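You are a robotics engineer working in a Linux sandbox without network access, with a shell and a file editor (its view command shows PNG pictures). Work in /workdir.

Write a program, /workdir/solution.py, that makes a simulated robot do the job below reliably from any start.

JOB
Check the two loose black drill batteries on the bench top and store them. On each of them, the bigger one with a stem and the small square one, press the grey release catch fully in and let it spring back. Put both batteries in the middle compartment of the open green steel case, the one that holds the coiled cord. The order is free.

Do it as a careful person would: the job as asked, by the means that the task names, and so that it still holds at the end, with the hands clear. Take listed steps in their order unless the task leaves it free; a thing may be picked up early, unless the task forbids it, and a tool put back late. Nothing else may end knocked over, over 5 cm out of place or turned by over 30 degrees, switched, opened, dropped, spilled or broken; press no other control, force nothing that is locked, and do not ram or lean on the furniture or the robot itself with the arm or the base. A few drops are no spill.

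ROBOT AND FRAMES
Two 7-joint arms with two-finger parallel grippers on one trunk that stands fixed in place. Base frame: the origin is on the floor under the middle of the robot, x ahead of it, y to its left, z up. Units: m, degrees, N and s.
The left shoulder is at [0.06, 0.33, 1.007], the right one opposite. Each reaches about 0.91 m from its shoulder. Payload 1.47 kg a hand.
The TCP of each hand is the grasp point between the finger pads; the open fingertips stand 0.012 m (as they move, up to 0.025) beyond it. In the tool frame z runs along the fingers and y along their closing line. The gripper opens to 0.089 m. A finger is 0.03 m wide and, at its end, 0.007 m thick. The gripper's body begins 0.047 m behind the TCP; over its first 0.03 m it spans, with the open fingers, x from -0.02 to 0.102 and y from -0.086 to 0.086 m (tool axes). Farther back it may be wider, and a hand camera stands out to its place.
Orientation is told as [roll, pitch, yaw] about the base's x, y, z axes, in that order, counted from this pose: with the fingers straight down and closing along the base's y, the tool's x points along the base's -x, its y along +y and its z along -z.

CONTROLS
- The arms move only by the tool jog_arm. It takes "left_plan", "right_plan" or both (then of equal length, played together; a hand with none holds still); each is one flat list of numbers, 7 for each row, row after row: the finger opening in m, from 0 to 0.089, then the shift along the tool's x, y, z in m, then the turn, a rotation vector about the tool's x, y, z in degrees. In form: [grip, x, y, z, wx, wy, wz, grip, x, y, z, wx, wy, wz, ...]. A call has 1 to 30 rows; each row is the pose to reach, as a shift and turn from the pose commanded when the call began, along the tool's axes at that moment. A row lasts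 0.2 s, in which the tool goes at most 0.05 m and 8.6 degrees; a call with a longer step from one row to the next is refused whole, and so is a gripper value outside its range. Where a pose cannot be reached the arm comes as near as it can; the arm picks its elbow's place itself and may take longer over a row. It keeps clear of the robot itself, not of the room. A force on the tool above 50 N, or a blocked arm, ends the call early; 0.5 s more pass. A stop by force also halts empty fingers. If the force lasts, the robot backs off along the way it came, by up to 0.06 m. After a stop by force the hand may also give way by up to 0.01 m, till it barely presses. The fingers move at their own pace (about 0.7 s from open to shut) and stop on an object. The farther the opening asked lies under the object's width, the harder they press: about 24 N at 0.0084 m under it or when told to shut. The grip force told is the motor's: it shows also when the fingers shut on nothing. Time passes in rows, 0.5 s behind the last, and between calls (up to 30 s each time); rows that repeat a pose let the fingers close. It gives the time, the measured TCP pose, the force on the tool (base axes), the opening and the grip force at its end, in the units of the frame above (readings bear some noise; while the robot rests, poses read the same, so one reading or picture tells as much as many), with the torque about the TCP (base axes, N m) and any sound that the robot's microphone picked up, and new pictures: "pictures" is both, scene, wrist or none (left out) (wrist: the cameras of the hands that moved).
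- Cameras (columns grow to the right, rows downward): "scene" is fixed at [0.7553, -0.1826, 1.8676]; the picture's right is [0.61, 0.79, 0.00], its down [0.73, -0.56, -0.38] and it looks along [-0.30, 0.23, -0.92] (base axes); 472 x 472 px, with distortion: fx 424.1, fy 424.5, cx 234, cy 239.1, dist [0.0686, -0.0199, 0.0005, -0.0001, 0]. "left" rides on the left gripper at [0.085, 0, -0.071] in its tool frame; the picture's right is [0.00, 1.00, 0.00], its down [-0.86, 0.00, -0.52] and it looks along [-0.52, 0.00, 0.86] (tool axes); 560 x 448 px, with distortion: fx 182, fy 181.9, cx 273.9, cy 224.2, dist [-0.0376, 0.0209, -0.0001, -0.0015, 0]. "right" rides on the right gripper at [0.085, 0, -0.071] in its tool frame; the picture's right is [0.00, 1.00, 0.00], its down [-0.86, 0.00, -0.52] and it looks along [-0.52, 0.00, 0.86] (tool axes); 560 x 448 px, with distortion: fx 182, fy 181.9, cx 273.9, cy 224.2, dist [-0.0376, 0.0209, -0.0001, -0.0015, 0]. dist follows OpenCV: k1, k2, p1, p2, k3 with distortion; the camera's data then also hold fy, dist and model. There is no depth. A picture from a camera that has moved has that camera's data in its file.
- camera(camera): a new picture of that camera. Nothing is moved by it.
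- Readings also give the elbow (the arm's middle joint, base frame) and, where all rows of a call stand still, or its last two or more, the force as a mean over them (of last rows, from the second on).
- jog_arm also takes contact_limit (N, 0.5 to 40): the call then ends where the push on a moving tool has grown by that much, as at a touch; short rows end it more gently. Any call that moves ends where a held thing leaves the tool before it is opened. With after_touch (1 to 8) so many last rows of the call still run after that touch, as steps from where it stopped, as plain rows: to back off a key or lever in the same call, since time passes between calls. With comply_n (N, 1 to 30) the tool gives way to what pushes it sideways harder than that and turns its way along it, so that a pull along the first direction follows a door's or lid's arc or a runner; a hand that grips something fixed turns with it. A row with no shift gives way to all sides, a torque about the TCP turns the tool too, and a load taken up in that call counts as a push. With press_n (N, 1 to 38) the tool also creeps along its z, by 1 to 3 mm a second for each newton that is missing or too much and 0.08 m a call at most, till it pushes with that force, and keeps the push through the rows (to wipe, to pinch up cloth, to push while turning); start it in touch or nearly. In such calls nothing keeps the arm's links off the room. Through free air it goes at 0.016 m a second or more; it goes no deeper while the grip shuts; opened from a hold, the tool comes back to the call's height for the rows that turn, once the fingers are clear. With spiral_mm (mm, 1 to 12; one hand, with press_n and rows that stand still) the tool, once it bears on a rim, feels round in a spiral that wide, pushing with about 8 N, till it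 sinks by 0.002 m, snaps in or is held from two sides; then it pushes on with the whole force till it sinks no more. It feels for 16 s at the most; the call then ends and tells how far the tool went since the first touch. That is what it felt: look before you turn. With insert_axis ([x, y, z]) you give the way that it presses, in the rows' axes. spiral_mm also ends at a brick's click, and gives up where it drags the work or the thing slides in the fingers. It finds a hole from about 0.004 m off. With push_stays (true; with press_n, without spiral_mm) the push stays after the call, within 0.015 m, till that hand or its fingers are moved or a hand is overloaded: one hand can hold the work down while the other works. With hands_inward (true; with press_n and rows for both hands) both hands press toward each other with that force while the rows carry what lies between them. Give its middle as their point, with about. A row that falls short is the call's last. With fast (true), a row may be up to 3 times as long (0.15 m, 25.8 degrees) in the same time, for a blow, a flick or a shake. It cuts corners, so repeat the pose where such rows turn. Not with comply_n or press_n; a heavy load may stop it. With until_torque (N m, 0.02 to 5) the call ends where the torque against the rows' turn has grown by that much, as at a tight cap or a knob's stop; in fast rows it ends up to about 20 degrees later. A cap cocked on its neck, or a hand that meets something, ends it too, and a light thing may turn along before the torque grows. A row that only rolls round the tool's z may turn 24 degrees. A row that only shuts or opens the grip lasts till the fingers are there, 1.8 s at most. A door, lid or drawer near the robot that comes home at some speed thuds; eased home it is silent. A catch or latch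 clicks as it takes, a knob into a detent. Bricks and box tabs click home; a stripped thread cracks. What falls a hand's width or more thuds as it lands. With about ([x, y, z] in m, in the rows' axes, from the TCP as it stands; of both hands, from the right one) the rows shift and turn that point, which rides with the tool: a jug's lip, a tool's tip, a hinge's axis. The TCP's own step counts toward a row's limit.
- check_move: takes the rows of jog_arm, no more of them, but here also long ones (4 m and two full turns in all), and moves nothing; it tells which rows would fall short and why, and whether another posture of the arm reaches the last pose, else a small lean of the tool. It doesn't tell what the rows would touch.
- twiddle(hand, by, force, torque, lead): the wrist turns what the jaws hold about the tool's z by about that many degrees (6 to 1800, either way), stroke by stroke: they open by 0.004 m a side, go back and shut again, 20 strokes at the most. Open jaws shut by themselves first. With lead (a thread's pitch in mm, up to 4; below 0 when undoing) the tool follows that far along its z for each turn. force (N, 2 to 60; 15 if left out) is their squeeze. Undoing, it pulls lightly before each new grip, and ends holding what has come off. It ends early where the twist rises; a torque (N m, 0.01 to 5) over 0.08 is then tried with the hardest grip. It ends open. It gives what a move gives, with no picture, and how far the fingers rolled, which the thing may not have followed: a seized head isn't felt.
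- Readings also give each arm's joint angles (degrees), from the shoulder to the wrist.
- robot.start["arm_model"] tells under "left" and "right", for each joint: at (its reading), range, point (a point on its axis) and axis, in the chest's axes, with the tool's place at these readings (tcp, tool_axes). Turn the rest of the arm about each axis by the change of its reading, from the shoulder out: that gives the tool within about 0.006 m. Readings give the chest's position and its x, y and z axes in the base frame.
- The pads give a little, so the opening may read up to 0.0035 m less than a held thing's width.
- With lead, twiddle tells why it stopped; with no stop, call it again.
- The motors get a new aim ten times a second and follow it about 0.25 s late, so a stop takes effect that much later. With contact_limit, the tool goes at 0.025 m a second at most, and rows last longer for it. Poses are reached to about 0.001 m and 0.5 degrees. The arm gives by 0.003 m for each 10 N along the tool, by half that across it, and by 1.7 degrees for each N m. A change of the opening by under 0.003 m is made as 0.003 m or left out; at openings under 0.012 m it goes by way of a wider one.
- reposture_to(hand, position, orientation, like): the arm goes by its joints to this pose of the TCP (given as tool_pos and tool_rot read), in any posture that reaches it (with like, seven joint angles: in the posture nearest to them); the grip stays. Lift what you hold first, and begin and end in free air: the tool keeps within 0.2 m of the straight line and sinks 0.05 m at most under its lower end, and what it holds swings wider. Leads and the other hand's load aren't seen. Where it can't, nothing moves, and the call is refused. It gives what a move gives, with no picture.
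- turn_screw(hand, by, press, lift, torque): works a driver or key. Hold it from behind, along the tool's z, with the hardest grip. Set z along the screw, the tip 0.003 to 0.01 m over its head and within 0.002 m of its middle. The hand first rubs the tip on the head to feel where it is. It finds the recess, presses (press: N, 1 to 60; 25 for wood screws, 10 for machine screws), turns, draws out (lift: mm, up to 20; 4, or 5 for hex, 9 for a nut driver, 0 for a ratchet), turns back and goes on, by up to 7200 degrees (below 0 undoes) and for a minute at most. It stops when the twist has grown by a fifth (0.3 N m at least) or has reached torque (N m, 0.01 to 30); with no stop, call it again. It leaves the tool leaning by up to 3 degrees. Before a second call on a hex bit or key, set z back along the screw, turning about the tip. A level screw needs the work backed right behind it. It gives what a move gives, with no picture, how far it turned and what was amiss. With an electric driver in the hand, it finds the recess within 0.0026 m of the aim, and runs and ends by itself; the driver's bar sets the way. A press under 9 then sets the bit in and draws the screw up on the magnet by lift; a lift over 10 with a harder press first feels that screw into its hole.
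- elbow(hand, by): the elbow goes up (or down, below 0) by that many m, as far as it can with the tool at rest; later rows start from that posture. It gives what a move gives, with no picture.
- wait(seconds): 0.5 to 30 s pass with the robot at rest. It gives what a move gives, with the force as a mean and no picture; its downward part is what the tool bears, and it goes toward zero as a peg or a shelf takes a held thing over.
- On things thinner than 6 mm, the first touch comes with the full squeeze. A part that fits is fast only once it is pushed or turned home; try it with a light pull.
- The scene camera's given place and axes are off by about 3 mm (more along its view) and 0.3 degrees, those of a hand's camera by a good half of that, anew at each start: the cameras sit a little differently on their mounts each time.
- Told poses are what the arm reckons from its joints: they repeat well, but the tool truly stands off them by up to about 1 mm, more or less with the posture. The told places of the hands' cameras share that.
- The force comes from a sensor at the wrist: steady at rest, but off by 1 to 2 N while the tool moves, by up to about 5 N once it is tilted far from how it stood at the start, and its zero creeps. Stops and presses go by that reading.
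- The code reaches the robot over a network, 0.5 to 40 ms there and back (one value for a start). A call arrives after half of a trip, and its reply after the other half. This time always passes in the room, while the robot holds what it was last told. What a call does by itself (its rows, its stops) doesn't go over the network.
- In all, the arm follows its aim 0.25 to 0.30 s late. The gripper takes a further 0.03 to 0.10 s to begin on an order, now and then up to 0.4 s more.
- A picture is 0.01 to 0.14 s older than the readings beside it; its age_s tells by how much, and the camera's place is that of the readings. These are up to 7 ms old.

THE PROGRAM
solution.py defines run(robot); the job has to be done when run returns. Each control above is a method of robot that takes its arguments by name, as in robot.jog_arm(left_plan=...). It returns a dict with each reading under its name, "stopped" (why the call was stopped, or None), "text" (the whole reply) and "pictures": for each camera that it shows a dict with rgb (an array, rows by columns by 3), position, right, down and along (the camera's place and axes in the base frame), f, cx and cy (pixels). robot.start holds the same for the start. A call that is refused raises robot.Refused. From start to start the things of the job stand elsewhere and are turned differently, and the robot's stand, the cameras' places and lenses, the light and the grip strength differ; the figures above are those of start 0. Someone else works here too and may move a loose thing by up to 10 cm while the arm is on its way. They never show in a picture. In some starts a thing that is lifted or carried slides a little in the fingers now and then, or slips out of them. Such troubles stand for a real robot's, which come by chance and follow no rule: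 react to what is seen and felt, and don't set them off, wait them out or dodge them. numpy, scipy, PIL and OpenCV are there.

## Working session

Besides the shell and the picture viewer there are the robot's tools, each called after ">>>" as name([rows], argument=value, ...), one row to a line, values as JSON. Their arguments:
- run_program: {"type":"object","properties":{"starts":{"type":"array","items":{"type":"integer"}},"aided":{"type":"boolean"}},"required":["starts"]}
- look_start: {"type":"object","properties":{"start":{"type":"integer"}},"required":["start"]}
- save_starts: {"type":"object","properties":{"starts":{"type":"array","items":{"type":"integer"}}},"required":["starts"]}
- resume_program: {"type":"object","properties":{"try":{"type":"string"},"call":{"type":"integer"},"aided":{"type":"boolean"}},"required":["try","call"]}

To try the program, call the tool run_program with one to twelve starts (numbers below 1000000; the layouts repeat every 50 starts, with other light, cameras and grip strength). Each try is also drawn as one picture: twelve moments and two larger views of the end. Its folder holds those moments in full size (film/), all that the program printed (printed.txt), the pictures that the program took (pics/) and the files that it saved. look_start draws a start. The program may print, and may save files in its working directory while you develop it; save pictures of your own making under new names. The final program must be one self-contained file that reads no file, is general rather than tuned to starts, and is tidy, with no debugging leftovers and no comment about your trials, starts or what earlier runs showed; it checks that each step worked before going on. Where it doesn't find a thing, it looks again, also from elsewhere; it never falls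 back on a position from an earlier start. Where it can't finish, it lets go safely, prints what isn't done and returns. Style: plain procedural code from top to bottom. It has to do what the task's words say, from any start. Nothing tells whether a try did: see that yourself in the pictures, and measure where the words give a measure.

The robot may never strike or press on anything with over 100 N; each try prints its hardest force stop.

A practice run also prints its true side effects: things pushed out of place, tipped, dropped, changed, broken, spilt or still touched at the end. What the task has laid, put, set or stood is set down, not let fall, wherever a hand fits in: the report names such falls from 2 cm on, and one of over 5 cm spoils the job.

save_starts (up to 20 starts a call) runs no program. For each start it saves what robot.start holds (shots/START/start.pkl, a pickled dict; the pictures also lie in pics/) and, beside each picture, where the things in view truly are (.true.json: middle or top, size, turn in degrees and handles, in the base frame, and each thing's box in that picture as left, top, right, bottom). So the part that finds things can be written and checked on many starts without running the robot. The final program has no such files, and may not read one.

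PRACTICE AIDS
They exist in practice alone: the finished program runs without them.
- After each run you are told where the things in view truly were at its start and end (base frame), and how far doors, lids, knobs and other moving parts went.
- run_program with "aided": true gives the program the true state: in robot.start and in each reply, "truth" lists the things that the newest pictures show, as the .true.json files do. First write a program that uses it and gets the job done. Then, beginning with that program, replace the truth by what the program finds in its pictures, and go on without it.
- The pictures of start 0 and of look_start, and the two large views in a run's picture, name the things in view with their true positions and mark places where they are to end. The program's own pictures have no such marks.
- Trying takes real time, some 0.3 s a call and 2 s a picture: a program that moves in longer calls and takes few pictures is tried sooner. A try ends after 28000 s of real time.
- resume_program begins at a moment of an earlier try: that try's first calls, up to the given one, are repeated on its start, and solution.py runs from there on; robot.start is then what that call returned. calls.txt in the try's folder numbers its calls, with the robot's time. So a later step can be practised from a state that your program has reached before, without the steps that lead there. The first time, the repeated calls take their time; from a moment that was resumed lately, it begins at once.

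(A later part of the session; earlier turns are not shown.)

```bash
cd /workdir && cat src/b_arm.py src/c_vision.py
```

```text
# ---------------------------------------------------------------- arm kinematics

def arm_model(start, hand):
    told = start["arm_model"][hand]
    chest = (np.array(start["chest position"]), np.array(start["chest axes"]).T)
    return {
        "at": np.array(told["at"]),
        "range": np.array(told["range"]),
        "points": to_base(chest, told["point"]),
        "axes": np.array([unit(chest[1] @ axis) for axis in told["axis"]]),
        "tool": (to_base(chest, told["tcp"]),
                 turn(turn_vector(chest[1] @ np.array(told["tool_axes"]).T))),
    }


def forward(arm, joints):
    """The tool's pose and each joint's point and axis at these joint angles."""
    link = (np.zeros(3), np.eye(3))
    points, axes = [], []
    for point, axis, change in zip(arm["points"], arm["axes"], joints - arm["at"]):
        points.append(to_base(link, point))
        axes.append(link[1] @ axis)
        turned = link[1] @ turn(axis * change)
        link = (points[-1] - turned @ point, turned)
    tool = (to_base(link, arm["tool"][0]), link[1] @ arm["tool"][1])
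    return tool, np.array(points), np.array(axes)


def near_enough(arm, pose):
    """Whether the wrist's middle stays near enough to the shoulder for a bent elbow."""
    return np.linalg.norm(pose[0] - 0.247 * pose[1][:, 2] - arm["points"][0]) < 0.72


def posture(arm, pose, most_roll=168):
    """Elbow-up joint angles for a tool pose, or None where it isn't in easy reach."""
    if not near_enough(arm, pose):
        return None
    way = pose[0] - arm["points"][0]
    joints = np.array([heading(way) * np.sign(arm["axes"][0][2]), 10, 0, 75, 0, 65, 0.0])
    tool, _, axes = forward(arm, joints)
    have, want = tool[1][:, 0], pose[1][:, 0]
    joints[6] = np.degrees(np.arctan2(np.cross(have, want) @ axes[6], have @ want))
    for _ in range(20):
        tool, points, axes = forward(arm, joints)
        error = np.r_[pose[0] - tool[0], 0.3 * np.radians(turn_vector(pose[1] @ tool[1].T)),
                      -0.05 * np.radians(joints[2])]
        if np.abs(error[:6]).max() < 5e-4:
            easy = 42 < joints[3] < 165 and joints[5] > 15 and abs(joints[6]) < most_roll
            return joints if easy else None
        slope = np.vstack([np.cross(axes, tool[0] - points).T, 0.3 * axes.T, 0.05 * np.eye(7)[2]])
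        step = np.degrees(np.linalg.solve(slope.T @ slope + 2e-4 * np.eye(7), slope.T @ error))
        joints = np.clip(joints + step * min(1, 30 / np.abs(step).max()), *arm["range"].T)
    return None


def outward(arm, position):
    """The level direction from the shoulder to a position."""
    return unit((position - arm["points"][0]) * [1, 1, 0])


def leant(arm, position, axes, lean):
    """Tool axes leant so that the fingers point away from the shoulder."""
    return turn(lean * np.cross(outward(arm, position), UP)) @ axes


def within_reach(arm, pose):
    """The pose, leant and shifted toward or from the shoulder no more than the arm needs."""
    for step in sorted(range(-20, 40), key=abs):
        position = pose[0] - outward(arm, pose[0]) * 0.005 * step
        candidate = position, leant(arm, position, pose[1], np.clip(1.5 * step, -15, 30))
        if posture(arm, candidate) is not None:
            return candidate
    raise RuntimeError("a place is out of reach")


# ---------------------------------------------------------------- moving

def tool_pose(job, hand):
    reply = job["reply"]
    told = Rotation.from_euler("xyz", reply[hand + "_tool_rot"], degrees=True).as_matrix()
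    return np.array(reply[hand + "_tool_pos"]), told @ FINGERS_DOWN


def reading(job, hand, name):
    return np.array(job["reply"][f"{hand}_{name}"])


def lean_and_yaw(arm, pose):
    """A tool pose's lean, and its yaw within the wrist's one turn of range."""
    lean = shortest_turn(-UP, pose[1][:, 2])
    yaw = heading((turn(-lean) @ pose[1] @ FINGERS_DOWN)[:, 0])
    seam = heading(outward(arm, pose[0]))
    return np.r_[lean, seam + (yaw - seam) % 360]


def between(arm, start, end, share):
    first, last = lean_and_yaw(arm, start), lean_and_yaw(arm, end)
    angles = first + (last - first) * share
    return (start[0] + (end[0] - start[0]) * share,
            turn(angles[:3]) @ turn(UP * angles[3]) @ FINGERS_DOWN)


def line(arm, start, end, step):
    """Poses, one for each row, along a straight line."""
    change = lean_and_yaw(arm, end) - lean_and_yaw(arm, start)
    angle = np.linalg.norm(change[:3]) + abs(change[3])
    count = int(np.ceil(max(np.linalg.norm(end[0] - start[0]) / step, angle / 7.5, 1)))
    return [between(arm, start, end, (row + 1) / count) for row in range(count)]


def move(job, hand, *stations, step=0.04, touch=None):
    """Go through the stations. With touch, stop at that push and tell whether it came."""
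    poses = []
    for start, end in zip((tool_pose(job, hand), *stations), stations):
        poses += line(job["arms"][hand], start, end, step)
    options = {"contact_limit": touch} if touch else {}
    for first in range(0, len(poses), 24):
        rows = poses[first:first + 24]
        here = tool_pose(job, hand)
        plan = [float(number) for position, axes in rows for number in
                (job["grip"][hand], *to_local(here, position), *turn_vector(here[1].T @ axes))]
        job["reply"] = job["robot"].jog_arm(**{hand + "_plan": plan}, **options)
        stopped = job["reply"]["stopped"]
        if stopped and touch and "left the tool" not in stopped:
            return True
        if stopped:
            raise RuntimeError(stopped)
        position, axes = tool_pose(job, hand)
        if (np.linalg.norm(position - rows[-1][0]) > 0.012
                or np.linalg.norm(turn_vector(axes.T @ rows[-1][1])) > 4):
            raise RuntimeError(f"the {hand} arm fell short")
    return False


def nudge(job, hand, shift):
    """Shift the commanded pose, which differs from the measured one under load."""
    row = [job["grip"][hand], *(shift @ tool_pose(job, hand)[1]).tolist(), 0, 0, 0]
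    job["reply"] = job["robot"].jog_arm(**{hand + "_plan": row * 3})


def settle(job, hand, pose):
    """Go to a pose and take out what is left of the error."""
    for _ in range(3):
        move(job, hand, pose)
        if np.linalg.norm(tool_pose(job, hand)[0] - pose[0]) < 0.0005:
            return


def set_grip(job, hand, opening):
    """Move the fingers alone and give the opening that they reach."""
    job["grip"][hand] = opening = float(np.clip(opening, 0.0, OPEN))
    job["reply"] = job["robot"].jog_arm(**{hand + "_plan": [opening, 0, 0, 0, 0, 0, 0] * 2})
    return float(reading(job, hand, "width"))


def rest_pose(hand):
    side = 1 if hand == "left" else -1
    return np.array([0.29, 0.52 * side, 1.19]), turn([0, -20, 0]) @ turn(UP * 180) @ FINGERS_DOWN


def reposture(job, hand):
    """Go by the joints to the rest pose, with the elbow up and the wrist in mid range."""
    position, axes = pose = rest_pose(hand)
    angles = Rotation.from_matrix(axes @ FINGERS_DOWN).as_euler("xyz", degrees=True)
    job["reply"] = job["robot"].reposture_to(
        hand=hand, position=position.tolist(), orientation=angles.tolist(),
        like=posture(job["arms"][hand], pose).tolist())


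def overhead(arm, pose):
    """The pose raised to where an empty hand passes over everything but the lid."""
    return within_reach(arm, shifted(pose, UP * max(TRANSIT - pose[0][2], 0.0)))


def rise(job, hand):
    if tool_pose(job, hand)[0][2] < TRANSIT - 0.005:
        move(job, hand, overhead(job["arms"][hand], tool_pose(job, hand)))


def park(job, hand):
    if np.linalg.norm(tool_pose(job, hand)[0] - rest_pose(hand)[0]) > 0.01:
        rise(job, hand)
        move(job, hand, rest_pose(hand))


def travel(job, hand, pose):
    """Bring an empty hand to a pose, high over the case and the things on the bench."""
    park(job, "left" if hand == "right" else "right")
    arm, here = job["arms"][hand], tool_pose(job, hand)
    swing = abs(lean_and_yaw(arm, here)[3] - lean_and_yaw(arm, pose)[3])
    if np.linalg.norm((here[0] - pose[0])[:2]) > 0.04 or swing > 20:
        rise(job, hand)
        move(job, hand, overhead(arm, pose), pose)
    else:
        move(job, hand, pose)


# ---------------------------------------------------------------- pictures

PIXEL = 0.001


def project(picture, points):
    """The columns and rows at which points show in a picture."""
    axes = np.array([picture["right"], picture["down"], picture["along"]])
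    rays = (points - np.array(picture["position"])) @ axes.T
    x, y = (rays[..., i] / np.maximum(rays[..., 2], 0.001) for i in (0, 1))
    k1, k2, p1, p2, k3 = picture.get("dist", np.zeros(5))
    square = np.minimum(x * x + y * y, 5.0)
    radial = 1 + square * (k1 + square * (k2 + square * k3))
    across = x * radial + 2 * p1 * x * y + p2 * (square + 2 * x * x)
    down = y * radial + 2 * p2 * x * y + p1 * (square + 2 * y * y)
    return np.stack([picture["cx"] + picture["f"] * across,
                     picture["cy"] + picture.get("fy", picture["f"]) * down], -1)


def blur(image, width):
    return cv2.GaussianBlur(np.float32(image), (0, 0), width)


def free_of_hand(picture, tool, opening):
    """The part of a hand camera's picture that the gripper leaves free."""
    free = np.ones(picture["rgb"].shape[:2], np.uint8)
    fingers = finger_points(opening)
    body = CORNERS * (0.02, 0.075, 0.01) + (0.012, 0, -0.06)
    for part in (fingers[::2], fingers[1::2], body):
        cv2.fillConvexPoly(free, cv2.convexHull(np.int32(project(picture, to_base(tool, part)))), 0)
    free[int(project(picture, to_base(tool, (0.02, 0, -0.044)))[1]):] = 0
    return cv2.erode(free, np.ones((5, 5), np.uint8))


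def top_view(picture, frame, half, pixel=PIXEL):
    """A picture redrawn on a level square about a frame's origin, in log colours.

    Its columns run along the frame's x and its rows along y.
    """
    steps = np.arange(-round(half / pixel), round(half / pixel) + 1) * pixel
    points = to_base(frame, np.stack(np.broadcast_arrays(steps, steps[:, None], 0.0), -1))
    source = np.float32(project(picture, points))
    colour = np.log(np.float32(picture["rgb"]) + 6)
    return {"frame": frame, "pixel": pixel, "points": points, "eye": np.array(picture["position"]),
            "colour": cv2.remap(colour, source, None, cv2.INTER_CUBIC, borderMode=cv2.BORDER_REPLICATE),
            "seen": cv2.remap(picture["free"], source, None, cv2.INTER_NEAREST) > 0}


def gradients(view, width):
    colour = blur(view["colour"], width)
    return np.gradient(colour, axis=1), np.gradient(colour, axis=0)


def camera_offset(picture, tool, opening):
    """How far a hand camera sits off its told place along the closing line.

    The two fingers mirror each other about the tool's true middle.
    """
    frame = to_base(tool, (0.013, 0, -0.012)), tool[1][:, [1, 2, 0]]
    view = top_view(picture, frame, 0.075, 0.00025)
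    local = to_local(frame, view["points"])
    outer_sides = (np.abs(np.abs(local[..., 0]) - opening / 2 - 0.014) < 0.011) & (np.abs(local[..., 1]) < 0.028)
    slope = np.tanh(gradients(view, 1.5)[0].mean(-1) / 0.05) * outer_sides
    shifts = np.arange(-56, 57)
    mirrored = [-(slope * np.roll(slope[:, ::-1], shift, 1)).sum() for shift in shifts]
    return -shifts[np.argmax(mirrored)] * view["pixel"] / 2


def edge_map(view, width):
    """Edges as (cos, sin) of twice their normal's angle, times a strength of up to about 1."""
    across, down = gradients(view, 0.9)
    xx, yy, xy = (across * across).sum(-1), (down * down).sum(-1), (across * down).sum(-1)
    scale = view["seen"] / (blur(xx + yy, 2.5) + 0.003)
    return blur(np.dstack([(xx - yy) * scale, 2 * xy * scale]), width)


def in_view(view, points):
    """The columns and rows at which points show in a top view."""
    eye, local = to_local(view["frame"], view["eye"]), to_local(view["frame"], points)
    scale = eye[2] / np.maximum(eye[2] - local[..., 2:], 0.01)
    spots = (eye[:2] + (local[..., :2] - eye[:2]) * scale) / view["pixel"]
    return np.float32(spots + len(view["seen"]) // 2)


def read(image, spots):
    return cv2.remap(image, spots, None, cv2.INTER_LINEAR)


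def ray_entry(start, way, middle, half):
    """The share of the way at which rays enter a box; 2 for those that miss it."""
    enter, leave = 0.0, 1.0
    for i in range(3):
        step = 1 / (way[..., i] + 1e-9)
        centre, reach = (middle[i] - start[..., i]) * step, half[i] * np.abs(step)
        enter, leave = np.maximum(enter, centre - reach), np.minimum(leave, centre + reach)
    return np.where(enter < leave, enter, 2.0)


def edge_fit(view, edges, spots, planes):
    """The edge strength at spots, times the length, along lines given by their planes of sight."""
    x, y = np.moveaxis(planes @ view["frame"][1][:, :2], -1, 0)
    found = read(edges, spots)
    return (found[..., 0] * (x * x - y * y) + found[..., 1] * 2 * x * y) / (np.hypot(x, y) + 1e-9)


def rated(score, positions, axes):
    """A score for many poses, worked out a few hundred at a time."""
    return np.concatenate([score(np.float32(positions[i:i + 400]), np.float32(axes[i:i + 400]))
                           for i in range(0, len(positions), 400)])


def best_of(score, positions, axes, count):
    best = np.argsort(-rated(score, positions, axes))[:count]
    return positions[best], axes[best]


def winner(score, positions, axes):
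    """The best of the poses, and its score."""
    scores = rated(score, positions, axes)
    return (positions[scores.argmax()], axes[scores.argmax()]), scores.max()


def best_fit(fits):
    return max(fits, key=lambda fit: fit[1])


def improved(score, positions, axes, spread, rounds):
    """Poses, each led uphill in score by rounds of trials that gather about their best.

    The spread gives the first trials' reach, along and about the base's axes.
    """
    free = np.diag(spread)[np.nonzero(spread)]
    count, random = 12 * len(free), np.random.default_rng(0)
    means = np.zeros((len(positions), 1, len(free)))
    scatter = np.tile(np.eye(len(free)), (len(positions), 1, 1))

    def posed(trials):
        changes = trials @ free
        turns = Rotation.from_rotvec(changes[..., 3:].reshape(-1, 3), degrees=True).as_matrix()
        return ((positions[:, None] + changes[..., :3]).reshape(-1, 3),
                turns @ axes.repeat(trials.shape[1], 0))

    for _ in range(rounds):
        steps = random.normal(size=(count, len(free))) @ np.linalg.cholesky(scatter).swapaxes(1, 2)
        order = np.argsort(-rated(score, *posed(means + steps)).reshape(-1, count))
        good = np.take_along_axis(steps, order[:, :count // 5, None], 1)
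        means += good.mean(1, keepdims=True)
        scatter = 0.35 * scatter + 0.65 * good.swapaxes(1, 2) @ good / good.shape[1]
    return posed(means)


def turned_copies(positions, axes, yaws):
    """Every pairing of the positions with the axes turned by the yaws."""
    turns = np.array([turn(UP * yaw) @ axes for yaw in yaws])
< truncated lines 352-355 >
...nding the case

def case_samples():
    """Points on the edges that mark the case, each with its stretch of edge."""
    rim = [(-0.1005, -0.2025, CASE_RIM), (0.18, -0.2025, CASE_RIM), (0.18, 0.192, CASE_RIM),
           (-0.1005, 0.192, CASE_RIM)]
    lines = [*zip(rim, rim[1:] + rim[:1]),
             ((-0.056, -0.0885, 0.064), (0.09, -0.0885, 0.064)),
             ((-0.056, -0.086, 0.0), (0.09, -0.086, 0.0)),
             ((0.104, -0.065, 0.06), (0.104, 0.09, 0.06)),
             ((0.101, -0.065, 0.0), (0.101, 0.08, 0.0))]
    points, stretches = [], []
    for start, end in np.array(lines):
        count = round(np.linalg.norm(end - start) / 0.025)
        points += [start + (end - start) * (i + 0.5) / count for i in range(count)]
        stretches += [(end - start) / count] * count
    return np.float32(points), np.float32(stretches)


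def case_score(views, width):
    """A function that tells how well poses of the case fit the views' edges, from 0 to about 1."""
    points, stretches = case_samples()
    maps = [edge_map(view, width) for view in views]

    def score(positions, axes):
        placed = positions[:, None] + points @ axes.swapaxes(1, 2)
        total = 0.0
        for view, edges in zip(views, maps):
            planes = np.cross(stretches @ axes.swapaxes(1, 2), np.float32(view["eye"]) - placed)
            fits = edge_fit(view, edges, in_view(view, placed), planes)
            total += (fits / np.linalg.norm(planes[..., :2], axis=-1)).mean(-1)
        return total / len(views)
    return score


def search_case(pictures):
    """The likeliest pose of the case on the whole bench, and how well it fits."""
    frame = np.array([0.6, 0.1, CASE_FLOOR + CASE_RIM]), np.eye(3)
    views = [top_view(picture, frame, 0.66, 0.003) for picture in pictures]
    spots = np.mgrid[0.35:0.8:0.012, -0.3:0.55:0.012, CASE_FLOOR:1].reshape(3, -1).T
    rough = case_score(views, 2.0)
    poses = best_of(rough, *turned_copies(spots, np.eye(3), range(-30, 31, 5)), 40)
    poses = improved(rough, *poses, (0.006, 0.006, 0, 0, 0, 2.5), 4)
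    fine = case_score(views, 0.6)
    return winner(fine, *improved(fine, *poses, (0.003, 0.003, 0, 0, 0, 1), 5))


def refine_case(pictures, case):
    """The pose of the case near a guess, from close pictures, and how well it fits."""
    frame = to_base(case, (0.04, 0, CASE_RIM)), np.eye(3)
    views = [top_view(picture, frame, 0.27, 0.0015) for picture in pictures]
    spots = case[0] + np.mgrid[-0.03:0.031:0.005, -0.03:0.031:0.005, 0:1].reshape(3, -1).T
    poses = best_of(case_score(views, 2.0), *turned_copies(spots, case[1], range(-6, 7, 2)), 12)
    fine = case_score(views, 0.8)
    return winner(fine, *improved(fine, *poses, (0.003, 0.003, 0, 0, 0, 1), 7))


# ---------------------------------------------------------------- fitting a battery

def spread_along(half, spacing):
    count = max(2, round(2 * half / spacing))
    return (np.arange(count) * 2 + 1 - count) * half / count, 2 * half / count


@functools.lru_cache
def surface_samples(name, spacing=0.016):
    """Points on a battery's surface, each with its normal times the area that it stands for."""
    points, areas = [], []
    for (middle, half, radius), axis, side in itertools.product(solid_parts(name), range(3), (-1, 1)):
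        firsts, first_step = spread_along(half[axis - 2], spacing)
        seconds, second_step = spread_along(half[axis - 1], spacing)
        inner = np.array(half) - radius
        for first, second in itertools.product(firsts, seconds):
            point = np.roll([side * half[axis], first, second], axis)
            core = np.clip(point, -inner, inner)
            points.append(middle + core + radius * unit(point - core))
            areas.append(np.roll([side * first_step * second_step, 0, 0], axis))
    return np.float32(points), np.float32(areas)


@functools.lru_cache
def edge_samples(name, spacing=0.014):
    """Points in a battery's edges, each with its stretch of edge and the edge's outward radii."""
    points, stretches, radii = [], [], []
    for (middle, half, radius), axis in itertools.product(PARTS[name].values(), range(3)):
        inner = np.array(half) - radius
        places, step = spread_along(inner[axis], spacing)
        for place, sides in itertools.product(places, itertools.product((-1, 1), repeat=2)):
            outward_sides = np.roll([0, *sides], axis)
            point = middle + outward_sides * inner + np.eye(3)[axis] * place
            on_surface = point + radius * unit(outward_sides)
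            if step > 0.003 and battery_distance(name, (0, np.eye(3)), on_surface) > -0.001:
                points.append(point)
                stretches.append(np.eye(3)[axis] * step)
                radii.append(outward_sides * radius)
    return np.float32(points), np.float32(stretches), np.float32(radii)


def sighted(name, view, positions, axes, points, eyes):
    """Where points of a battery show for many poses, and how large; 0 where they are hidden."""
    sight = eyes - points
    placed = positions[:, None] + points @ axes.transpose(0, 2, 1)
    spots = in_view(view, placed)
    visible = placed[..., 2] > read(view["cover"], spots)
    for middle, half, radius in solid_parts(name):
        visible &= ray_entry(points, sight, middle, np.subtract(half, 0.45 * radius)) > 1
    drop = np.maximum(view["eye"][2] - placed[..., 2], 0.01)
    return spots, visible * (view["eye"][2] - view["frame"][0][2]) / drop, drop


def pale_map(view):
    """From -1 to 1 for each pixel: whether it stands out from a battery as its grey catch does."""
    light, weight = view["colour"].mean(-1), np.maximum(view["evidence"], 0.001)
    width = 0.012 / view["pixel"]
    paler = light - blur(light * weight, width) / blur(weight, width)
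    return np.clip(np.minimum((paler - 0.1) / 0.2, 1 + 2 * view["evidence"]), -1, 1) * view["seen"]


def battery_score(name, views, width):
    """A function that tells how well poses of a battery explain the views, up to about 1.

    It adds the evidence within the battery's outline to the strength of its edges.
    """
    surface, areas = surface_samples(name)
    cores, stretches, radii = edge_samples(name)
    usual_area = np.abs(areas).sum() / 4
    usual_length = np.abs(stretches).sum() / 3
    middle, half, _ = PARTS[name]["catch"]
    catch = np.float32(middle + np.multiply(half, [(-0.4, side, 1.02) for side in (-0.6, 0, 0.6)]))
    maps = [(blur(view["evidence"], 1 + width), edge_map(view, width), blur(pale_map(view), width))
            for view in views]

    def score(positions, axes):
        total = 0.0
        for view, (evidence, edges, pale) in zip(views, maps):
            eyes = np.float32((view["eye"] - positions)[:, None] @ axes)
            spots, scale, drop = sighted(name, view, positions, axes, surface, eyes)
            shown = np.maximum(((eyes - surface) * areas).sum(-1), 0) * scale ** 2 / drop
            total += 0.5 * (shown * read(evidence, spots)).sum(-1) / usual_area

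            spots, scale, drop = sighted(name, view, positions, axes, catch, eyes)
            total += 0.05 * ((scale > 0) * read(pale, spots)).mean(-1)

            faces_shown = ((eyes - cores) * radii > 0).sum(-1)
            planes = np.cross(stretches, eyes - cores)
            rims = cores + radii * np.abs(planes) / np.linalg.norm(planes, axis=-1, keepdims=True)
            spots, scale, drop = sighted(name, view, positions, axes, rims, eyes)
            fits = edge_fit(view, edges, spots, planes @ axes.swapaxes(1, 2)) * scale / drop
            total += 0.5 * (fits * np.float32([0, 1, 0.4])[faces_shown]).sum(-1) / usual_length
        return total / len(views)
    return score


def cover_heights(view, boxes):
    """For each pixel, the height under which boxes (pose, middle, half size) hide things."""
    eye, way = view["eye"], view["points"] - view["eye"]
    way = np.float32(way * (BENCH - 0.02 - eye[2]) / way[..., 2:])
    share = np.ones(way.shape[:2], np.float32)
    for pose, middle, half in boxes:
        share = np.minimum(share, ray_entry(to_local(pose, eye), way @ pose[1], middle, half))
    return np.float32(eye[2] + share * way[..., 2] - 0.004)


def case_cover(view, case):
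    return cover_heights(view, [(case, np.add(low, high) / 2, np.subtract(high, low) / 2)
                                for low, high in CASE_BOXES])


def beside_other(job, name, view):
    """The view without the evidence that the battery which isn't named accounts for."""
    pose = job["poses"].get(other(name))
    if pose is None:
        return view
    cover = cover_heights(view, [(pose, middle, np.subtract(half, 0.15 * radius))
                                 for middle, half, radius in solid_parts(other(name))])
    evidence = np.where(cover > view["cover"], np.minimum(view["evidence"], 0), view["evidence"])
    return {**view, "cover": np.maximum(cover, view["cover"]), "evidence": evidence}


def bench_evidence(view, bare):
    """From -1 to 1 for each pixel: how much it looks like a battery and unlike the brown bench."""
    red, green, blue = np.moveaxis(blur(view["colour"], 0.001 / view["pixel"]), -1, 0)
    light = (red + green + blue) / 3
    traits = np.dstack([red - green + 0.12 * light, 2 * green - red - blue, light])
    seen = traits[view["seen"] & bare]
    if len(seen) < 100:
        return np.zeros_like(light)
    bench = np.median(seen[np.abs(seen[:, 0] - np.percentile(seen[:, 0], 70)) < 0.07], axis=0)
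    browner, greener, lighter = np.moveaxis(traits - bench, -1, 0)
    evidence = np.minimum((-0.11 - browner) / 0.05, (0.15 - greener) / 0.05)
    return np.clip(evidence, -1, np.clip((0.9 - lighter) / 0.4, 0, 1)) * view["seen"]


def bench_view(job, name, picture, middle, half, pixel=PIXEL):
    """A top view of the bench with the evidence for a battery."""
    view = top_view(picture, (np.r_[middle[:2], BENCH + 0.035], np.eye(3)), half, pixel)
    view["cover"] = case_cover(view, job["case"])
    bare = (view["cover"] < BENCH) & on_open_bench(job["case"], view["points"])
    evidence = bench_evidence(view, bare)
    view["evidence"] = np.where(bare, evidence, np.minimum(evidence, 0))
    return beside_other(job, name, view)


def change_evidence(view, before):
    """From -1 to 1 for each pixel: whether something grey has come since an earlier view."""
    seen = view["seen"] & before["seen"]
    change = view["colour"] - before["colour"]
    red, green, blue = np.moveaxis(blur(change - np.median(change[seen], 0), 1.8), -1, 0)
    lighter = (red + green + blue) / 3
    tinted = np.hypot(blue - red, red + blue - 2 * green)
    red, green, blue = np.moveaxis(blur(view["colour"] - np.median(view["colour"][seen], 0), 1.8), -1, 0)
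    now, then = (np.stack(gradients(each, 1.3), -1).mean(2) for each in (view, before))
    kept = blur((now * then).sum(-1), 2.5) / (blur((now * now + then * then).sum(-1), 2.5) / 2 + 0.0006)
    odds = (3.1 * np.tanh(tinted / 0.12) + 1.5 * np.tanh(np.maximum(lighter, 0) / 0.3)
            + 1.9 * np.tanh(np.maximum(-lighter - 0.5, 0) / 0.5) - 3.6 * kept
            - 1.8 * np.tanh((red - blue) / 0.2) - 1.3 * np.tanh((2 * green - red - blue) / 0.12) - 2.6)
    return np.float32(np.tanh(odds / 2) * seen)


def case_view(job, name, picture, earlier):
    """A top view of the case whose evidence is what has changed since the earlier picture."""
    view, before = (top_view(each, (to_base(each["case"], (0.02, -0.04, 0.05)), each["case"][1]), 0.22)
                    for each in (picture, earlier))
    view["cover"] = case_cover(view, job["case"])
    view["evidence"] = change_evidence(view, before)
    return beside_other(job, name, view)


def likely_middles(views, points, count, spacing):
    """Those points, so far apart, that most look like a battery's middle from all views."""
    rows = np.float32(np.resize(points, (len(points) // 1000 + 1, 1000, 3)))
    total, shown = 0.0, 0.5
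    for view in views:
        spots = in_view(view, rows)
        visible = rows[..., 2] + 0.02 > read(view["cover"], spots)
        total += visible * read(blur(view["evidence"], 0.012 / view["pixel"]), spots)
        shown += visible * read(np.float32(view["seen"]), spots)
    likeness, chosen = (total / shown).ravel()[:len(points)], []
    for _ in range(count):
        chosen.append(points[np.argmax(likeness)])
        likeness[np.linalg.norm(points - chosen[-1], axis=1) < spacing] = -np.inf
    return np.array(chosen)


def centred(name, middles, turns):
    """Every pose that puts a battery's bulk at one of the middles in one of the orientations."""
    positions = middles[:, None] - turns @ BULK[name]
    return positions.reshape(-1, 3), np.tile(turns, (len(middles), 1, 1))


def fit_level(name, views, pose, reach, yaws):
    """The best pose that a battery reaches from this one by sliding and turning, and its score."""
    middle = to_base(pose, BULK[name])
    points = middle + grid((-reach, -reach, 0), (reach, reach, 0), 0.004)
    turns = np.array([turn(UP * yaw) @ pose[1] for yaw in yaws])
    rough, fine = battery_score(name, views, 2.5), battery_score(name, views, 0.6)
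    poses = best_of(rough, *centred(name, likely_middles(views, points, 40, 0.007), turns), 10)
    poses = improved(rough, *poses, (0.004, 0.004, 0, 0, 0, 6), 4)
    return winner(fine, *improved(fine, *poses, (0.0015, 0.0015, 0, 0, 0, 2), 7))


def resting_score(job, name, views, width):
    """Like battery_score, but less for poses that float or cut into other things."""
    score = battery_score(name, views, width)

    def with_support(positions, axes):
        gaps = battery_gaps(job, name, positions, axes)
        return score(positions, axes) - 10 * np.maximum(np.abs(gaps - 0.003) - 0.005, 0)
    return with_support


def fit_freely(job, name, views, positions, axes):
    """The best pose that a battery reaches from any of these by small changes, and its score."""
    rough, fine = resting_score(job, name, views, 2.0), resting_score(job, name, views, 0.8)
    poses = best_of(rough, *improved(rough, positions, axes, (0.005, 0.005, 0.005, 7, 7, 7), 5), 14)
    poses = best_of(fine, *improved(fine, *poses, (0.003, 0.003, 0.003, 4, 4, 4), 6), 4)
    return winner(fine, *improved(fine, *poses, (0.002, 0.002, 0.002, 3, 3, 3), 7))


def fit_tumbled(job, name, views, points):
    """The best pose, turned any way, for a battery near one of the points, and its score."""
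    level = [turn(UP * yaw) @ axes for axes in CUBE_TURNS for yaw in range(0, 90, 15)]
    turns = np.vstack([level, Rotation.random(300, random_state=0).as_matrix()])
    middles = likely_middles(views, points[thing_distance(job, name, points) > 0.015], 45, 0.012)
    positions, axes = centred(name, middles, turns)
    score = resting_score(job, name, views, 3.5)
    best_middles = rated(score, positions, axes).reshape(len(middles), -1).argmax(0)
    best = best_middles * len(turns) + np.arange(len(turns))
    return fit_freely(job, name, views, *best_of(score, positions[best], axes[best], 50))
```

```bash
cd /workdir && cat src/d_plan.py
```

```text
# ---------------------------------------------------------------- planning

def drawn_back(tool, distance):
    """A tool pose moved as nearly straight up as the things between its fingers allow."""
    across = tool[1][:, 1]
    return shifted(tool, unit(UP - across * across[2]) * distance)


def strain(job, hand, name, tool, opening, run_up):
    """The cost of bringing a hand down to a pose: more where it is tight or has failed before."""
    arm, poses = job["arms"][hand], [drawn_back(tool, share * run_up) for share in (0, 0.4, 1)]
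    if not all(near_enough(arm, pose) for pose in poses):
        return np.inf
    points = np.vstack([to_base(pose, hand_points(opening)) for pose in poses])
    gap = thing_distance(job, name, points).min()
    if gap < 0.002 or any(posture(arm, pose, 135) is None for pose in poses[::2]):
        return np.inf
    failures = sum(np.linalg.norm(tool[0] - position) < 0.012 and abs(tool[1][:, 1] @ axes[:, 1]) > 0.9
                   for position, axes in job["failures"])
    return max(0.008 - gap, 0) / 0.002 + 3 * failures


def closing_along(direction):
    """The two sets of tool axes that close along a direction with the fingers most nearly down."""
    down = unit(direction * direction[2] - UP)
    return [np.c_[np.cross(across, down), across, down] for across in (direction, -direction)]


def cheapest_press(job, name, options, opening, limit):
    """The plan of least cost under a limit among the options (cost, hand, tool pose), if any."""
    plan = {"cost": limit}
    for cost, hand, tool in sorted(options, key=lambda option: option[0]):
        if cost < plan["cost"]:
            cost += strain(job, hand, name, tool, opening, RUN_UP)
        if cost < plan["cost"]:
            plan = {"cost": cost, "name": name, "hand": hand, "tool": tool}
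    return plan if "tool" in plan else None


def plan_poke(job, limit):
    """A plan with the tool pose at which the shut fingertips just touch the stem battery's catch."""
    battery = job["poses"]["stem"]
    if battery[1][2, 2] < 0.98:
        return None
    middle, half, _ = PARTS["stem"]["catch"]
    spot = to_base(battery, np.add(middle, (-0.002, 0, half[2])))
    options = []
    for hand, lean, upright in itertools.product(HANDS, range(0, 46, 5), closing_along(battery[1][:, 0])):
        axes = leant(job["arms"][hand], spot, upright, lean)
        lowest = np.clip(-axes[2, :2] / 0.08, -1, 1) * (0.012, 0.005)
        options.append((lean / 10, hand, (spot - axes @ (*lowest, tip_length(0.0)), axes)))
    return cheapest_press(job, "stem", options, 0.0, limit)


def plan_squeeze(job, limit):
    """A plan with the tool pose at which the open fingers span the square battery and its catch."""
    battery = job["poses"]["square"]
    if abs(battery[1][2, 0]) > 0.15:
        return None
    spot = to_base(battery, (-0.0025, 0, 0.01))
    spot[2] = max(to_base(battery, PARTS["square"]["catch"][0])[2] - 0.011, BENCH + 0.005)
    options = []
    for hand, lean, upright in itertools.product(HANDS, range(-30, 31, 10), closing_along(battery[1][:, 0])):
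        axes = upright @ turn([0, lean, 0])
        options.append((abs(lean) / 10, hand, (spot - axes[:, 2] * tip_length(OPEN), axes)))
    return cheapest_press(job, "square", options, OPEN, limit)


def holds(name, battery):
    """Places to pinch a battery: (cost, point between the fingertips, closing direction, width)."""
    bottom = battery[0][2] - extent(name, battery[1], -UP)
    for (middle, half, _), axis in itertools.product(solid_parts(name), range(3)):
        across = battery[1][:, axis]
        if half[axis] > 0.038 or abs(across[2]) > 0.75:
            continue
        up = unit(UP - across * across[2])
        for (depth, cost), aside in itertools.product(GRIP_DEPTHS, GRIP_ASIDES):
            tip = (to_base(battery, middle) + np.cross(across, up) * aside
                   + up * (np.abs(up @ battery[1]) @ half - depth))
            pad = tip + up * min(depth - 0.011, 0.008)
            if tip[2] > bottom + 0.017 and box_distance(to_local(battery, pad), middle, half) < -0.01:
                lever = np.linalg.norm((pad - to_base(battery, BULK[name]))[:2])
                yield cost + lever / 0.01 + 3 * abs(across[2]), tip, across, 2 * half[axis]


def grasps(name, battery):
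    """Tool poses for taking a battery, the cheapest first: (cost, tool pose, width)."""
    found = []
    for (cost, tip, across, width), lean in itertools.product(holds(name, battery), range(-40, 41, 10)):
        for upright in closing_along(across):
            axes = upright @ turn([0, lean, 0])
            tool = tip - axes[:, 2] * tip_length(width), axes
            points = np.vstack([to_base(drawn_back(tool, back), hand_points(width + 0.01)) for back in (0, 0.012)])
            if battery_distance(name, battery, points).min() > 0.0035:
                for skew in range(-24, 25, 8):
                    axes = tool[1] @ turn([skew, 0, 0])
                    found.append((cost + (lean / 20) ** 2 + abs(skew) / 2,
                                  (tip - axes[:, 2] * tip_length(width), axes), width))
    return sorted(found, key=lambda grasp: grasp[0])


def resting_turns(name, axes):
    """The four square-set orientations in which a battery rests on its lowest broad face."""
    turns = [each for each in CUBE_TURNS if name == "square" or each[2, 0] > -1]
    up = max(turns, key=lambda each: each[2] @ axes[2])[2]
    return [each for each in turns if each[2] @ up > 0]


def home(job, name, axes):
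    return lying(name, to_base(job["case"], (*HOMES[name], 0)), job["case"][1] @ axes, CASE_FLOOR + 0.006)


def bay_places(job, name):
    """Poses in the middle compartment for a battery, the cheapest first: (cost, pose).

    They keep near its home, and off the other battery's while that isn't taken. The stem
    points to the left if it can.
    """
    shifts = grid((-0.12, -0.12, 0), (0.12, 0.12, 0), 0.008) @ job["case"][1].T
    places = []
    for axes in resting_turns(name, job["poses"][name][1]):
        position, turned = home(job, name, axes)
        positions = position + shifts
        gaps = np.minimum(battery_gaps(job, name, positions, turned), bay_margins(job, name, positions, turned))
        costs = np.linalg.norm(shifts, axis=1) / 0.02 + np.maximum(0.009 - gaps, 0) / 0.002
        if not in_bay(job, other(name)):
            kept_free = home(job, other(name), turn(UP * 90))
            overlap = CORE_RADIUS - battery_distance(other(name), kept_free, placed_cores(name, positions, turned))
            costs += np.maximum(overlap.max(-1) + 0.006, 0) / 0.003
        if name == "stem" and axes[1, 0] < 1:
            costs += 1
        costs[gaps < 0.003] = np.inf
        places += [(costs[i], (positions[i], turned)) for i in np.argsort(costs)[:8] if costs[i] < np.inf]
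    return sorted(places, key=lambda place: place[0])


def cheapest_carry(job, name, places, limit):
    """The plan of least cost under a limit for carrying a battery to one of the places, if any."""
    battery, plan = job["poses"][name], {"cost": limit}
    for (cost, tool, width), hand in itertools.product(grasps(name, battery) if places else (), HANDS):
        if cost + places[0][0] >= plan["cost"]:
            break
        arm = job["arms"][hand]
        if not near_enough(arm, tool) or not any(near_enough(arm, carried(tool, battery, place)) for _, place in places):
            continue
        cost, opening = min((cost + extra + strain(job, hand, name, tool, opening, RUN_UP), opening)
                            for extra, opening in ((0, min(width + 0.022, OPEN)), (2, width + 0.011)))
        for total, place in places:
            total += cost
            if total < plan["cost"]:
                total += strain(job, hand, name, carried(tool, battery, place), width + 0.008, 0.1)
            if total < plan["cost"]:
                plan = {"cost": total, "name": name, "hand": hand, "tool": tool, "width": width,
                        "opening": opening, "place": place}
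    return plan if "tool" in plan else None


def bench_places(job, name):
    """Free poses on the bench beside the case, the nearest to the left arm first: (cost, pose)."""
    axes = resting_turns(name, job["poses"][name][1])[0]
    places = []
    for x, y, yaw in itertools.product((0.0, 0.04), (-0.31, -0.35, -0.4, -0.46), range(0, 360, 45)):
        position, turned = place = lying(name, to_base(job["case"], (x, y, 0)), turn(UP * yaw) @ axes)
        if (battery_gaps(job, name, position + UP * 0.025, turned) > 0.024
                and np.linalg.norm(position - job["poses"][name][0]) > 0.03):
            places.append(((x - y - 0.31) / 0.03, place))
    return sorted(places, key=lambda place: place[0])


def plan_shift(job, name, suits, limit):
    """A plan for moving a battery to a place on the bench that suits the step after."""
    places = ((cost, place) for cost, place in bench_places(job, name)
              if suits({**job, "poses": {**job["poses"], name: place}}))
    return cheapest_carry(job, name, list(itertools.islice(places, 6)), limit)


def plan_storing(job, name):
    """A plan for carrying a battery into the case, or first to a handier place on the bench."""
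    places = bay_places(job, name)
    direct = cheapest_carry(job, name, places, HARD)
    if not places or (direct and direct["cost"] < EASY):
        return direct
    return plan_shift(job, name, lambda after: cheapest_carry(after, name, places, places[0][0] + 5),
                      direct["cost"] - 6 if direct else HARD) or direct


def carry_route(job, arm, here, there):
    """Tool poses from here to there that cross the case's wall far from the bench's edge."""
    start, end = to_local(job["case"], [here[0], there[0]])[:, 1]
    spots = [here[0], there[0]]
    if min(start, end) < -0.205 < max(start, end):
        sides = sorted((max(min(start, end), -0.3), -0.14), reverse=bool(start > end))
        spots[1:1] = to_base(job["case"], [(0.05, side, 0.05) for side in sides])
    covered = np.cumsum(np.r_[0, np.linalg.norm(np.diff(spots, axis=0), axis=1)])
    stations = [(spot, between(arm, here, there, share)[1])
                for spot, share in zip(spots, covered / max(covered[-1], 1e-9))]
    return [here] + [pose for first, last in zip(stations, stations[1:])
                     for pose in line(arm, first, last, 0.035)]


def carry_path(job, plan, there):
    """Tool poses from here to above there, as low as a safe gap to the things below allows."""
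    arm = job["arms"][plan["hand"]]
    poses = carry_route(job, arm, tool_pose(job, plan["hand"]), there)
    load = to_local(plan["tool"], to_base(job["poses"][plan["name"]], core_points(plan["name"])))
    heights = []
    for pose in poses:
        cores, hand = to_base(pose, load), to_base(pose, hand_points(plan["width"]))
        lifts = np.arange(0.0, 0.25, 0.005)[:, None, None] * UP
        gaps = np.minimum(thing_distance(job, plan["name"], cores + lifts).min(-1) - CORE_RADIUS - 0.04,
                          thing_distance(job, plan["name"], hand + lifts).min(-1) - 0.02)
        heights.append(pose[0][2] + lifts[np.argmax(np.minimum(gaps, 0)), 0, 2])
    heights = [max(heights[max(0, i - 1):i + 2]) for i in range(len(heights))]
    return [within_reach(arm, (np.r_[position[:2], height], axes))
            for (position, axes), height in zip(poses, heights)]
```

```bash
cd /workdir && cat src/e_job.py
```

```text
# ---------------------------------------------------------------- looking

def take_picture(job, camera):
    """A new picture, with the part that the gripper leaves free and the camera's place set right."""
    picture = dict(job["robot"].camera(camera=camera)["pictures"][camera], case=job["case"])
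    picture["free"] = np.ones(picture["rgb"].shape[:2], np.uint8)
    if camera in HANDS:
        tool, opening = tool_pose(job, camera), float(reading(job, camera, "width"))
        picture["free"] = free_of_hand(picture, tool, opening)
        job["offsets"][camera].append(camera_offset(picture, tool, opening))
        picture["position"] = picture["position"] + tool[1][:, 1] * np.median(job["offsets"][camera])
    return picture


def look_from(job, hand, eye, target):
    """A picture of a target by a hand's camera, from as near to a place as the arm gets."""
    arm = job["arms"][hand]
    out, sight = outward(arm, np.array(eye)), np.subtract(target, eye)
    lean = 13 + np.degrees(np.arctan2(sight @ out, -sight[2]))
    axes = leant(arm, np.array(eye), turn(UP * (heading(out) + 180)) @ FINGERS_DOWN, max(lean, 5))
    travel(job, hand, within_reach(arm, (eye - axes @ HAND_CAMERA, axes)))
    return take_picture(job, hand)


def survey(job, hand, attempt):
    """Pictures of one side of the bench by a hand's camera and the scene camera."""
    eye = SURVEY_EYES[hand][attempt % len(SURVEY_EYES[hand])]
    return [look_from(job, hand, eye, (eye[0] + 0.18, eye[1], BENCH)), take_picture(job, "scene")]


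def look_into_case(job):
    """Pictures from set places over the case, whose pose is brought up to date on the way."""
    for attempt in range(6):
        if job["case"] is None:
            job["case"] = search_case(survey(job, "left", attempt))[0]
        case = job["case"]
        pictures = [look_from(job, "left", to_base(case, eye), to_base(case, (0, -0.06, 0.04)))
                    for eye in CASE_EYES]
        found, score = refine_case(pictures, case)
        if score > CASE_FOUND and apart(found, case) < 0.002:
            return pictures
        job["case"] = found if score > CASE_FOUND else None
    raise RuntimeError("the case wasn't found")


def find_on_bench(job, name, pictures):
    """A battery's pose and score from a close look at its likeliest places in survey pictures."""
    views = [bench_view(job, name, picture, (0.6, -0.25), 0.5, 0.002) for picture in pictures]
    points = grid((0.3, -0.7, BENCH + 0.03), (0.92, 0.2, BENCH + 0.03), 0.006)
    fits = [fit_level(name, views, lying(name, middle, np.eye(3)), 0.03, range(0, 360, 20))
            for middle in likely_middles(views, points[on_open_bench(job["case"], points)], 4, 0.07)]
    guess, score = best_fit(fits)
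    if score < 0.1:
        return guess, score
    middle = to_base(guess, BULK[name])
    views = [bench_view(job, name, look_from(job, "right", middle + eye, middle), middle, 0.15)
             for eye in BATTERY_EYES]
    pose, score = best_fit(fit_level(name, views, guess, 0.08, range(yaw, yaw + 180, 15)) for yaw in (-90, 90))
    if job["carried"] or score < BATTERY_FOUND:
        points = middle + grid((-0.06, -0.06, -0.012), (0.06, 0.06, 0.03), 0.006)
        tumbled = fit_tumbled(job, name, views, points)
        if tumbled[1] > score + 0.08:
            return tumbled
    return pose, score


def find_in_case(job, name, pictures, guess):
    """A battery's pose and score from what has changed in the case, first tried near a guess."""
    views = [case_view(job, name, *pair) for pair in zip(pictures, job["empty case"])]
    fits = [fit_freely(job, name, views, *turned_copies(guess[0][None], guess[1], (-15, 0, 15)))] if guess else []
    if not fits or fits[0][1] < BATTERY_SURE:
        points = to_base(job["case"], grid((-0.08, -0.2, 0.025), (0.15, 0.15, 0.12), 0.006))
        fits.append(fit_tumbled(job, name, views, points))
    return best_fit(fits)


def take_stock(job):
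    """Find the case and the batteries afresh: those put into the case first, else the bigger."""
    guesses = {name: job["poses"].get(name) for name in job["put"]}
    job["poses"] = {}
    inside = look_into_case(job)
    if not job["carried"]:
        job["empty case"] = inside
    fits = {}
    for name in sorted(PARTS, key=lambda name: name not in guesses):
        fits[name] = find_in_case(job, name, inside, guesses.get(name)) if job["carried"] else (None, 0.0)
        for attempt in range(len(SURVEY_EYES["right"])):
            if fits[name][1] < (BATTERY_FOUND if attempt else BATTERY_SURE):
                fits[name] = best_fit([fits[name], find_on_bench(job, name, survey(job, "right", attempt))])
        if fits[name][1] >= BATTERY_FOUND:
            job["poses"][name] = fits[name][0]
    job["put"] = {name for name in job["put"] if in_bay(job, name)}


def approach(job, plan):
    """Bring the hand over a battery; on the bench, aim anew till two pictures in a row agree."""
    name, hand = plan["name"], plan["hand"]
    first = job["poses"][name]
    if not on_open_bench(job["case"], first[0]):
        travel(job, hand, drawn_back(plan["tool"], RUN_UP))
        return
    for look in range(5):
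        travel(job, hand, drawn_back(plan["tool"], RUN_UP))
        old = job["poses"][name]
        view = bench_view(job, name, take_picture(job, hand), old[0], 0.17)
        new, score = fit_level(name, [view], old, 0.11, (-12, 0, 12))
        if score < BATTERY_FOUND or apart(new, first) > 0.018:
            break
        job["poses"][name], plan["tool"] = new, carried(plan["tool"], old, new)
        if look and apart(new, old) < 0.0025:
            return
    raise RuntimeError(f"the {name} battery isn't where it was")


# ---------------------------------------------------------------- the steps of the job

def push(job, hand):
    """The upward force on a hand."""
    return reading(job, hand, "wrist_force")[2]


def height(job, hand):
    return tool_pose(job, hand)[0][2]


def poke_catch(job, plan):
    """Press the stem battery's catch to its stop with the fingertips, and feel that it comes back."""
    hand, tool = plan["hand"], plan["tool"]
    set_grip(job, hand, 0.0)
    move(job, hand, shifted(tool, UP * 0.008), step=0.005, touch=3)
    idle = push(job, hand)
    move(job, hand, shifted(tool, -UP * 0.008), step=0.001, touch=2)
    heights = [height(job, hand)]
    if abs(heights[0] - tool[0][2]) > 0.0035:
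        raise RuntimeError("the fingertips missed the stem battery's catch")
    while push(job, hand) - idle < 19 and len(heights) < 10:
        nudge(job, hand, -UP * 0.003)
        heights.append(height(job, hand))
    nudge(job, hand, UP * (0.003 * len(heights) + 0.001))
    move(job, hand, shifted(tool, -UP * 0.008), step=0.001, touch=2)
    if heights[0] - heights[-1] < 0.002 or heights[-2] - heights[-1] > 0.0005:
        raise RuntimeError("the stem battery's catch didn't go in to its stop")
    if heights[0] - height(job, hand) > 0.0012:
        raise RuntimeError("the stem battery's catch didn't spring back")
    move(job, hand, shifted(tool, UP * 0.03))
    set_grip(job, hand, OPEN)
    job["pressed"].add("stem")


def squeeze_catch(job, plan):
    """Press the square battery's catch in between the fingers, and feel that it comes back out."""
    hand = plan["hand"]
    for aside in (0.0, -0.0025, 0.0025, -0.005, 0.005):
        tool = shifted(plan["tool"], job["poses"]["square"][1][:, 0] * aside)
        if move(job, hand, shifted(tool, UP * 0.024), step=0.005, touch=3):
            raise RuntimeError("the way to the square battery is blocked")
        settle(job, hand, shifted(tool, UP * 0.024))
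        if not move(job, hand, tool, step=0.003, touch=3):
            break
        move(job, hand, shifted(tool_pose(job, hand), UP * 0.02))
    else:
        raise RuntimeError("the fingers didn't fit round the square battery")
    shut = set_grip(job, hand, 0.0)
    set_grip(job, hand, OPEN)
    out_again = set_grip(job, hand, shut + 0.0006) > shut + 0.002 or reading(job, hand, "finger_force") > 1.5
    set_grip(job, hand, OPEN)
    move(job, hand, shifted(tool, UP * 0.035))
    if not 0.0808 < shut < 0.083:
        raise RuntimeError("the square battery's catch didn't go in to its stop")
    if not out_again:
        raise RuntimeError("the square battery's catch didn't spring back")
    job["pressed"].add("square")


def holding(job, hand):
    return job["grip"][hand] == 0.0 and reading(job, hand, "width") > 0.02


def pick_up(job, plan):
    hand, tool = plan["hand"], plan["tool"]
    set_grip(job, hand, plan["opening"])
    if (move(job, hand, drawn_back(tool, RUN_UP - 0.01), tool, step=0.005, touch=5)
            and np.linalg.norm(tool_pose(job, hand)[0] - tool[0]) > 0.006):
        raise RuntimeError(f"the fingers didn't get round the {plan['name']} battery")
    if not -0.005 < set_grip(job, hand, 0.0) - plan["width"] < 0.009:
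        set_grip(job, hand, plan["opening"])
        raise RuntimeError(f"the fingers didn't close squarely on the {plan['name']} battery")


def lower(job, hand, lowest):
    """Lower what a hand holds till something else bears it, and tell whether that came about."""
    hanging = push(job, hand)
    touched = move(job, hand, shifted(tool_pose(job, hand), UP * (lowest - height(job, hand))), step=0.004, touch=8)
    for _ in range(4):
        if touched and push(job, hand) - hanging < 6:
            nudge(job, hand, -UP * 0.003)
    if not holding(job, hand):
        raise RuntimeError("the battery has left the fingers")
    return touched


def deliver(job, plan, there):
    """Carry the held battery to a tool pose; tell whether it came to rest at about that height."""
    hand = plan["hand"]
    move(job, hand, *carry_path(job, plan, there))
    if not holding(job, hand):
        raise RuntimeError("the battery has left the fingers")
    if height(job, hand) > there[0][2] + 0.105:
        move(job, hand, shifted(there, UP * 0.1))
    return lower(job, hand, there[0][2] - 0.02) and height(job, hand) < there[0][2] + 0.035


def let_go(job, hand):
    """Open the fingers a little, draw them back from what they stand round, and open them wide."""
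    if holding(job, hand):
        set_grip(job, hand, reading(job, hand, "width") + 0.008)
    move(job, hand, within_reach(job["arms"][hand], drawn_back(tool_pose(job, hand), 0.045)), step=0.01)
    rise(job, hand)
    set_grip(job, hand, OPEN)


def carry(job, plan):
    """Take a battery to the plan's place, or back if that is blocked, and see where it lies then."""
    name = plan["name"]
    there = carried(plan["tool"], job["poses"][name], plan["place"])
    pick_up(job, plan)
    job["carried"] = True
    job["put"].discard(name)
    if not deliver(job, plan, there):
        job["failures"].append(there)
        deliver(job, plan, plan["tool"])
        raise RuntimeError(f"the place for the {name} battery is blocked")
    job["poses"][name] = plan["place"]
    if in_bay(job, name):
        job["put"].add(name)
    let_go(job, plan["hand"])
    take_stock(job)


def free_hands(job):
    """Set down whatever a hand holds, and bring both hands clear."""
    job["reply"] = job["robot"].wait(seconds=1.0)
    for hand in HANDS:
        if holding(job, hand):
            lower(job, hand, BENCH + 0.02)
        if height(job, hand) < TRANSIT - 0.01 or job["grip"][hand] < OPEN:
            let_go(job, hand)


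def possible_steps(job):
    """Steps with their plans, the best first; a plan is None where there is no way."""
    presses = {"square": (squeeze_catch, plan_squeeze), "stem": (poke_catch, plan_poke)}
    unpressed = [name for name in presses if name in job["poses"] and name not in job["pressed"]]
    inside = [name for name in PARTS if name in job["pressed"] and in_bay(job, name)]
    outside = [name for name in PARTS if name in job["pressed"] & set(job["poses"]) - set(inside)]
    for name in unpressed:
        yield presses[name][0], presses[name][1](job, EASY)
    for name in inside:
        if name not in job["put"]:
            yield carry, cheapest_carry(job, name, bay_places(job, name), EASY)
    for name in outside:
        yield carry, plan_storing(job, name)
    for name in unpressed:
        yield carry, plan_shift(job, name, lambda after: presses[name][1](after, 3), HARD)
        yield presses[name][0], presses[name][1](job, HARD)
    for name in inside if outside else ():
        if not bay_places(job, other(name)):
            yield carry, plan_storing(job, name)


def next_step(job):
    for step, plan in possible_steps(job):
        if plan:
            return step, plan
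    return None, None


def left_to_do(job):
    return ([f"the {name} battery's catch isn't pressed" for name in PARTS if name not in job["pressed"]]
            + [f"the {name} battery wasn't seen in the middle compartment" for name in PARTS if not in_bay(job, name)])


def work(job):
    """Take step after step; after a setback, free the hands and look at everything again."""
    setbacks, in_doubt = 0, True
    for _ in range(MOST_STEPS):
        plan = None
        try:
            if in_doubt:
                free_hands(job)
                take_stock(job)
                in_doubt = False
            step, plan = next_step(job)
            if setbacks >= MOST_SETBACKS or not (plan or left_to_do(job)):
                return
            if not plan:
                raise RuntimeError("no way to go on was found")
            approach(job, plan)
            step(job, plan)
        except (RuntimeError, job["robot"].Refused) as trouble:
            print(f"Setback: {trouble}")
            job["failures"] += [plan["tool"]] if plan else []
            setbacks, in_doubt = setbacks + 1, True
            if setbacks > MOST_SETBACKS:
                return


def run(robot):
    job = {"robot": robot, "reply": robot.start,
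           "arms": {hand: arm_model(robot.start, hand) for hand in HANDS},
           "grip": dict.fromkeys(HANDS, OPEN), "offsets": {hand: [] for hand in HANDS},
           "case": None, "empty case": None, "poses": {}, "failures": [],
           "pressed": set(), "put": set(), "carried": False}
    try:
        for hand in HANDS:
            reposture(job, hand)
        work(job)
        free_hands(job)
        for hand in HANDS:
            park(job, hand)
    except (RuntimeError, robot.Refused) as trouble:
        print(f"Stopped: {trouble}")
    print("; ".join(left_to_do(job)) or "Both catches are pressed and both batteries are stored.")
```

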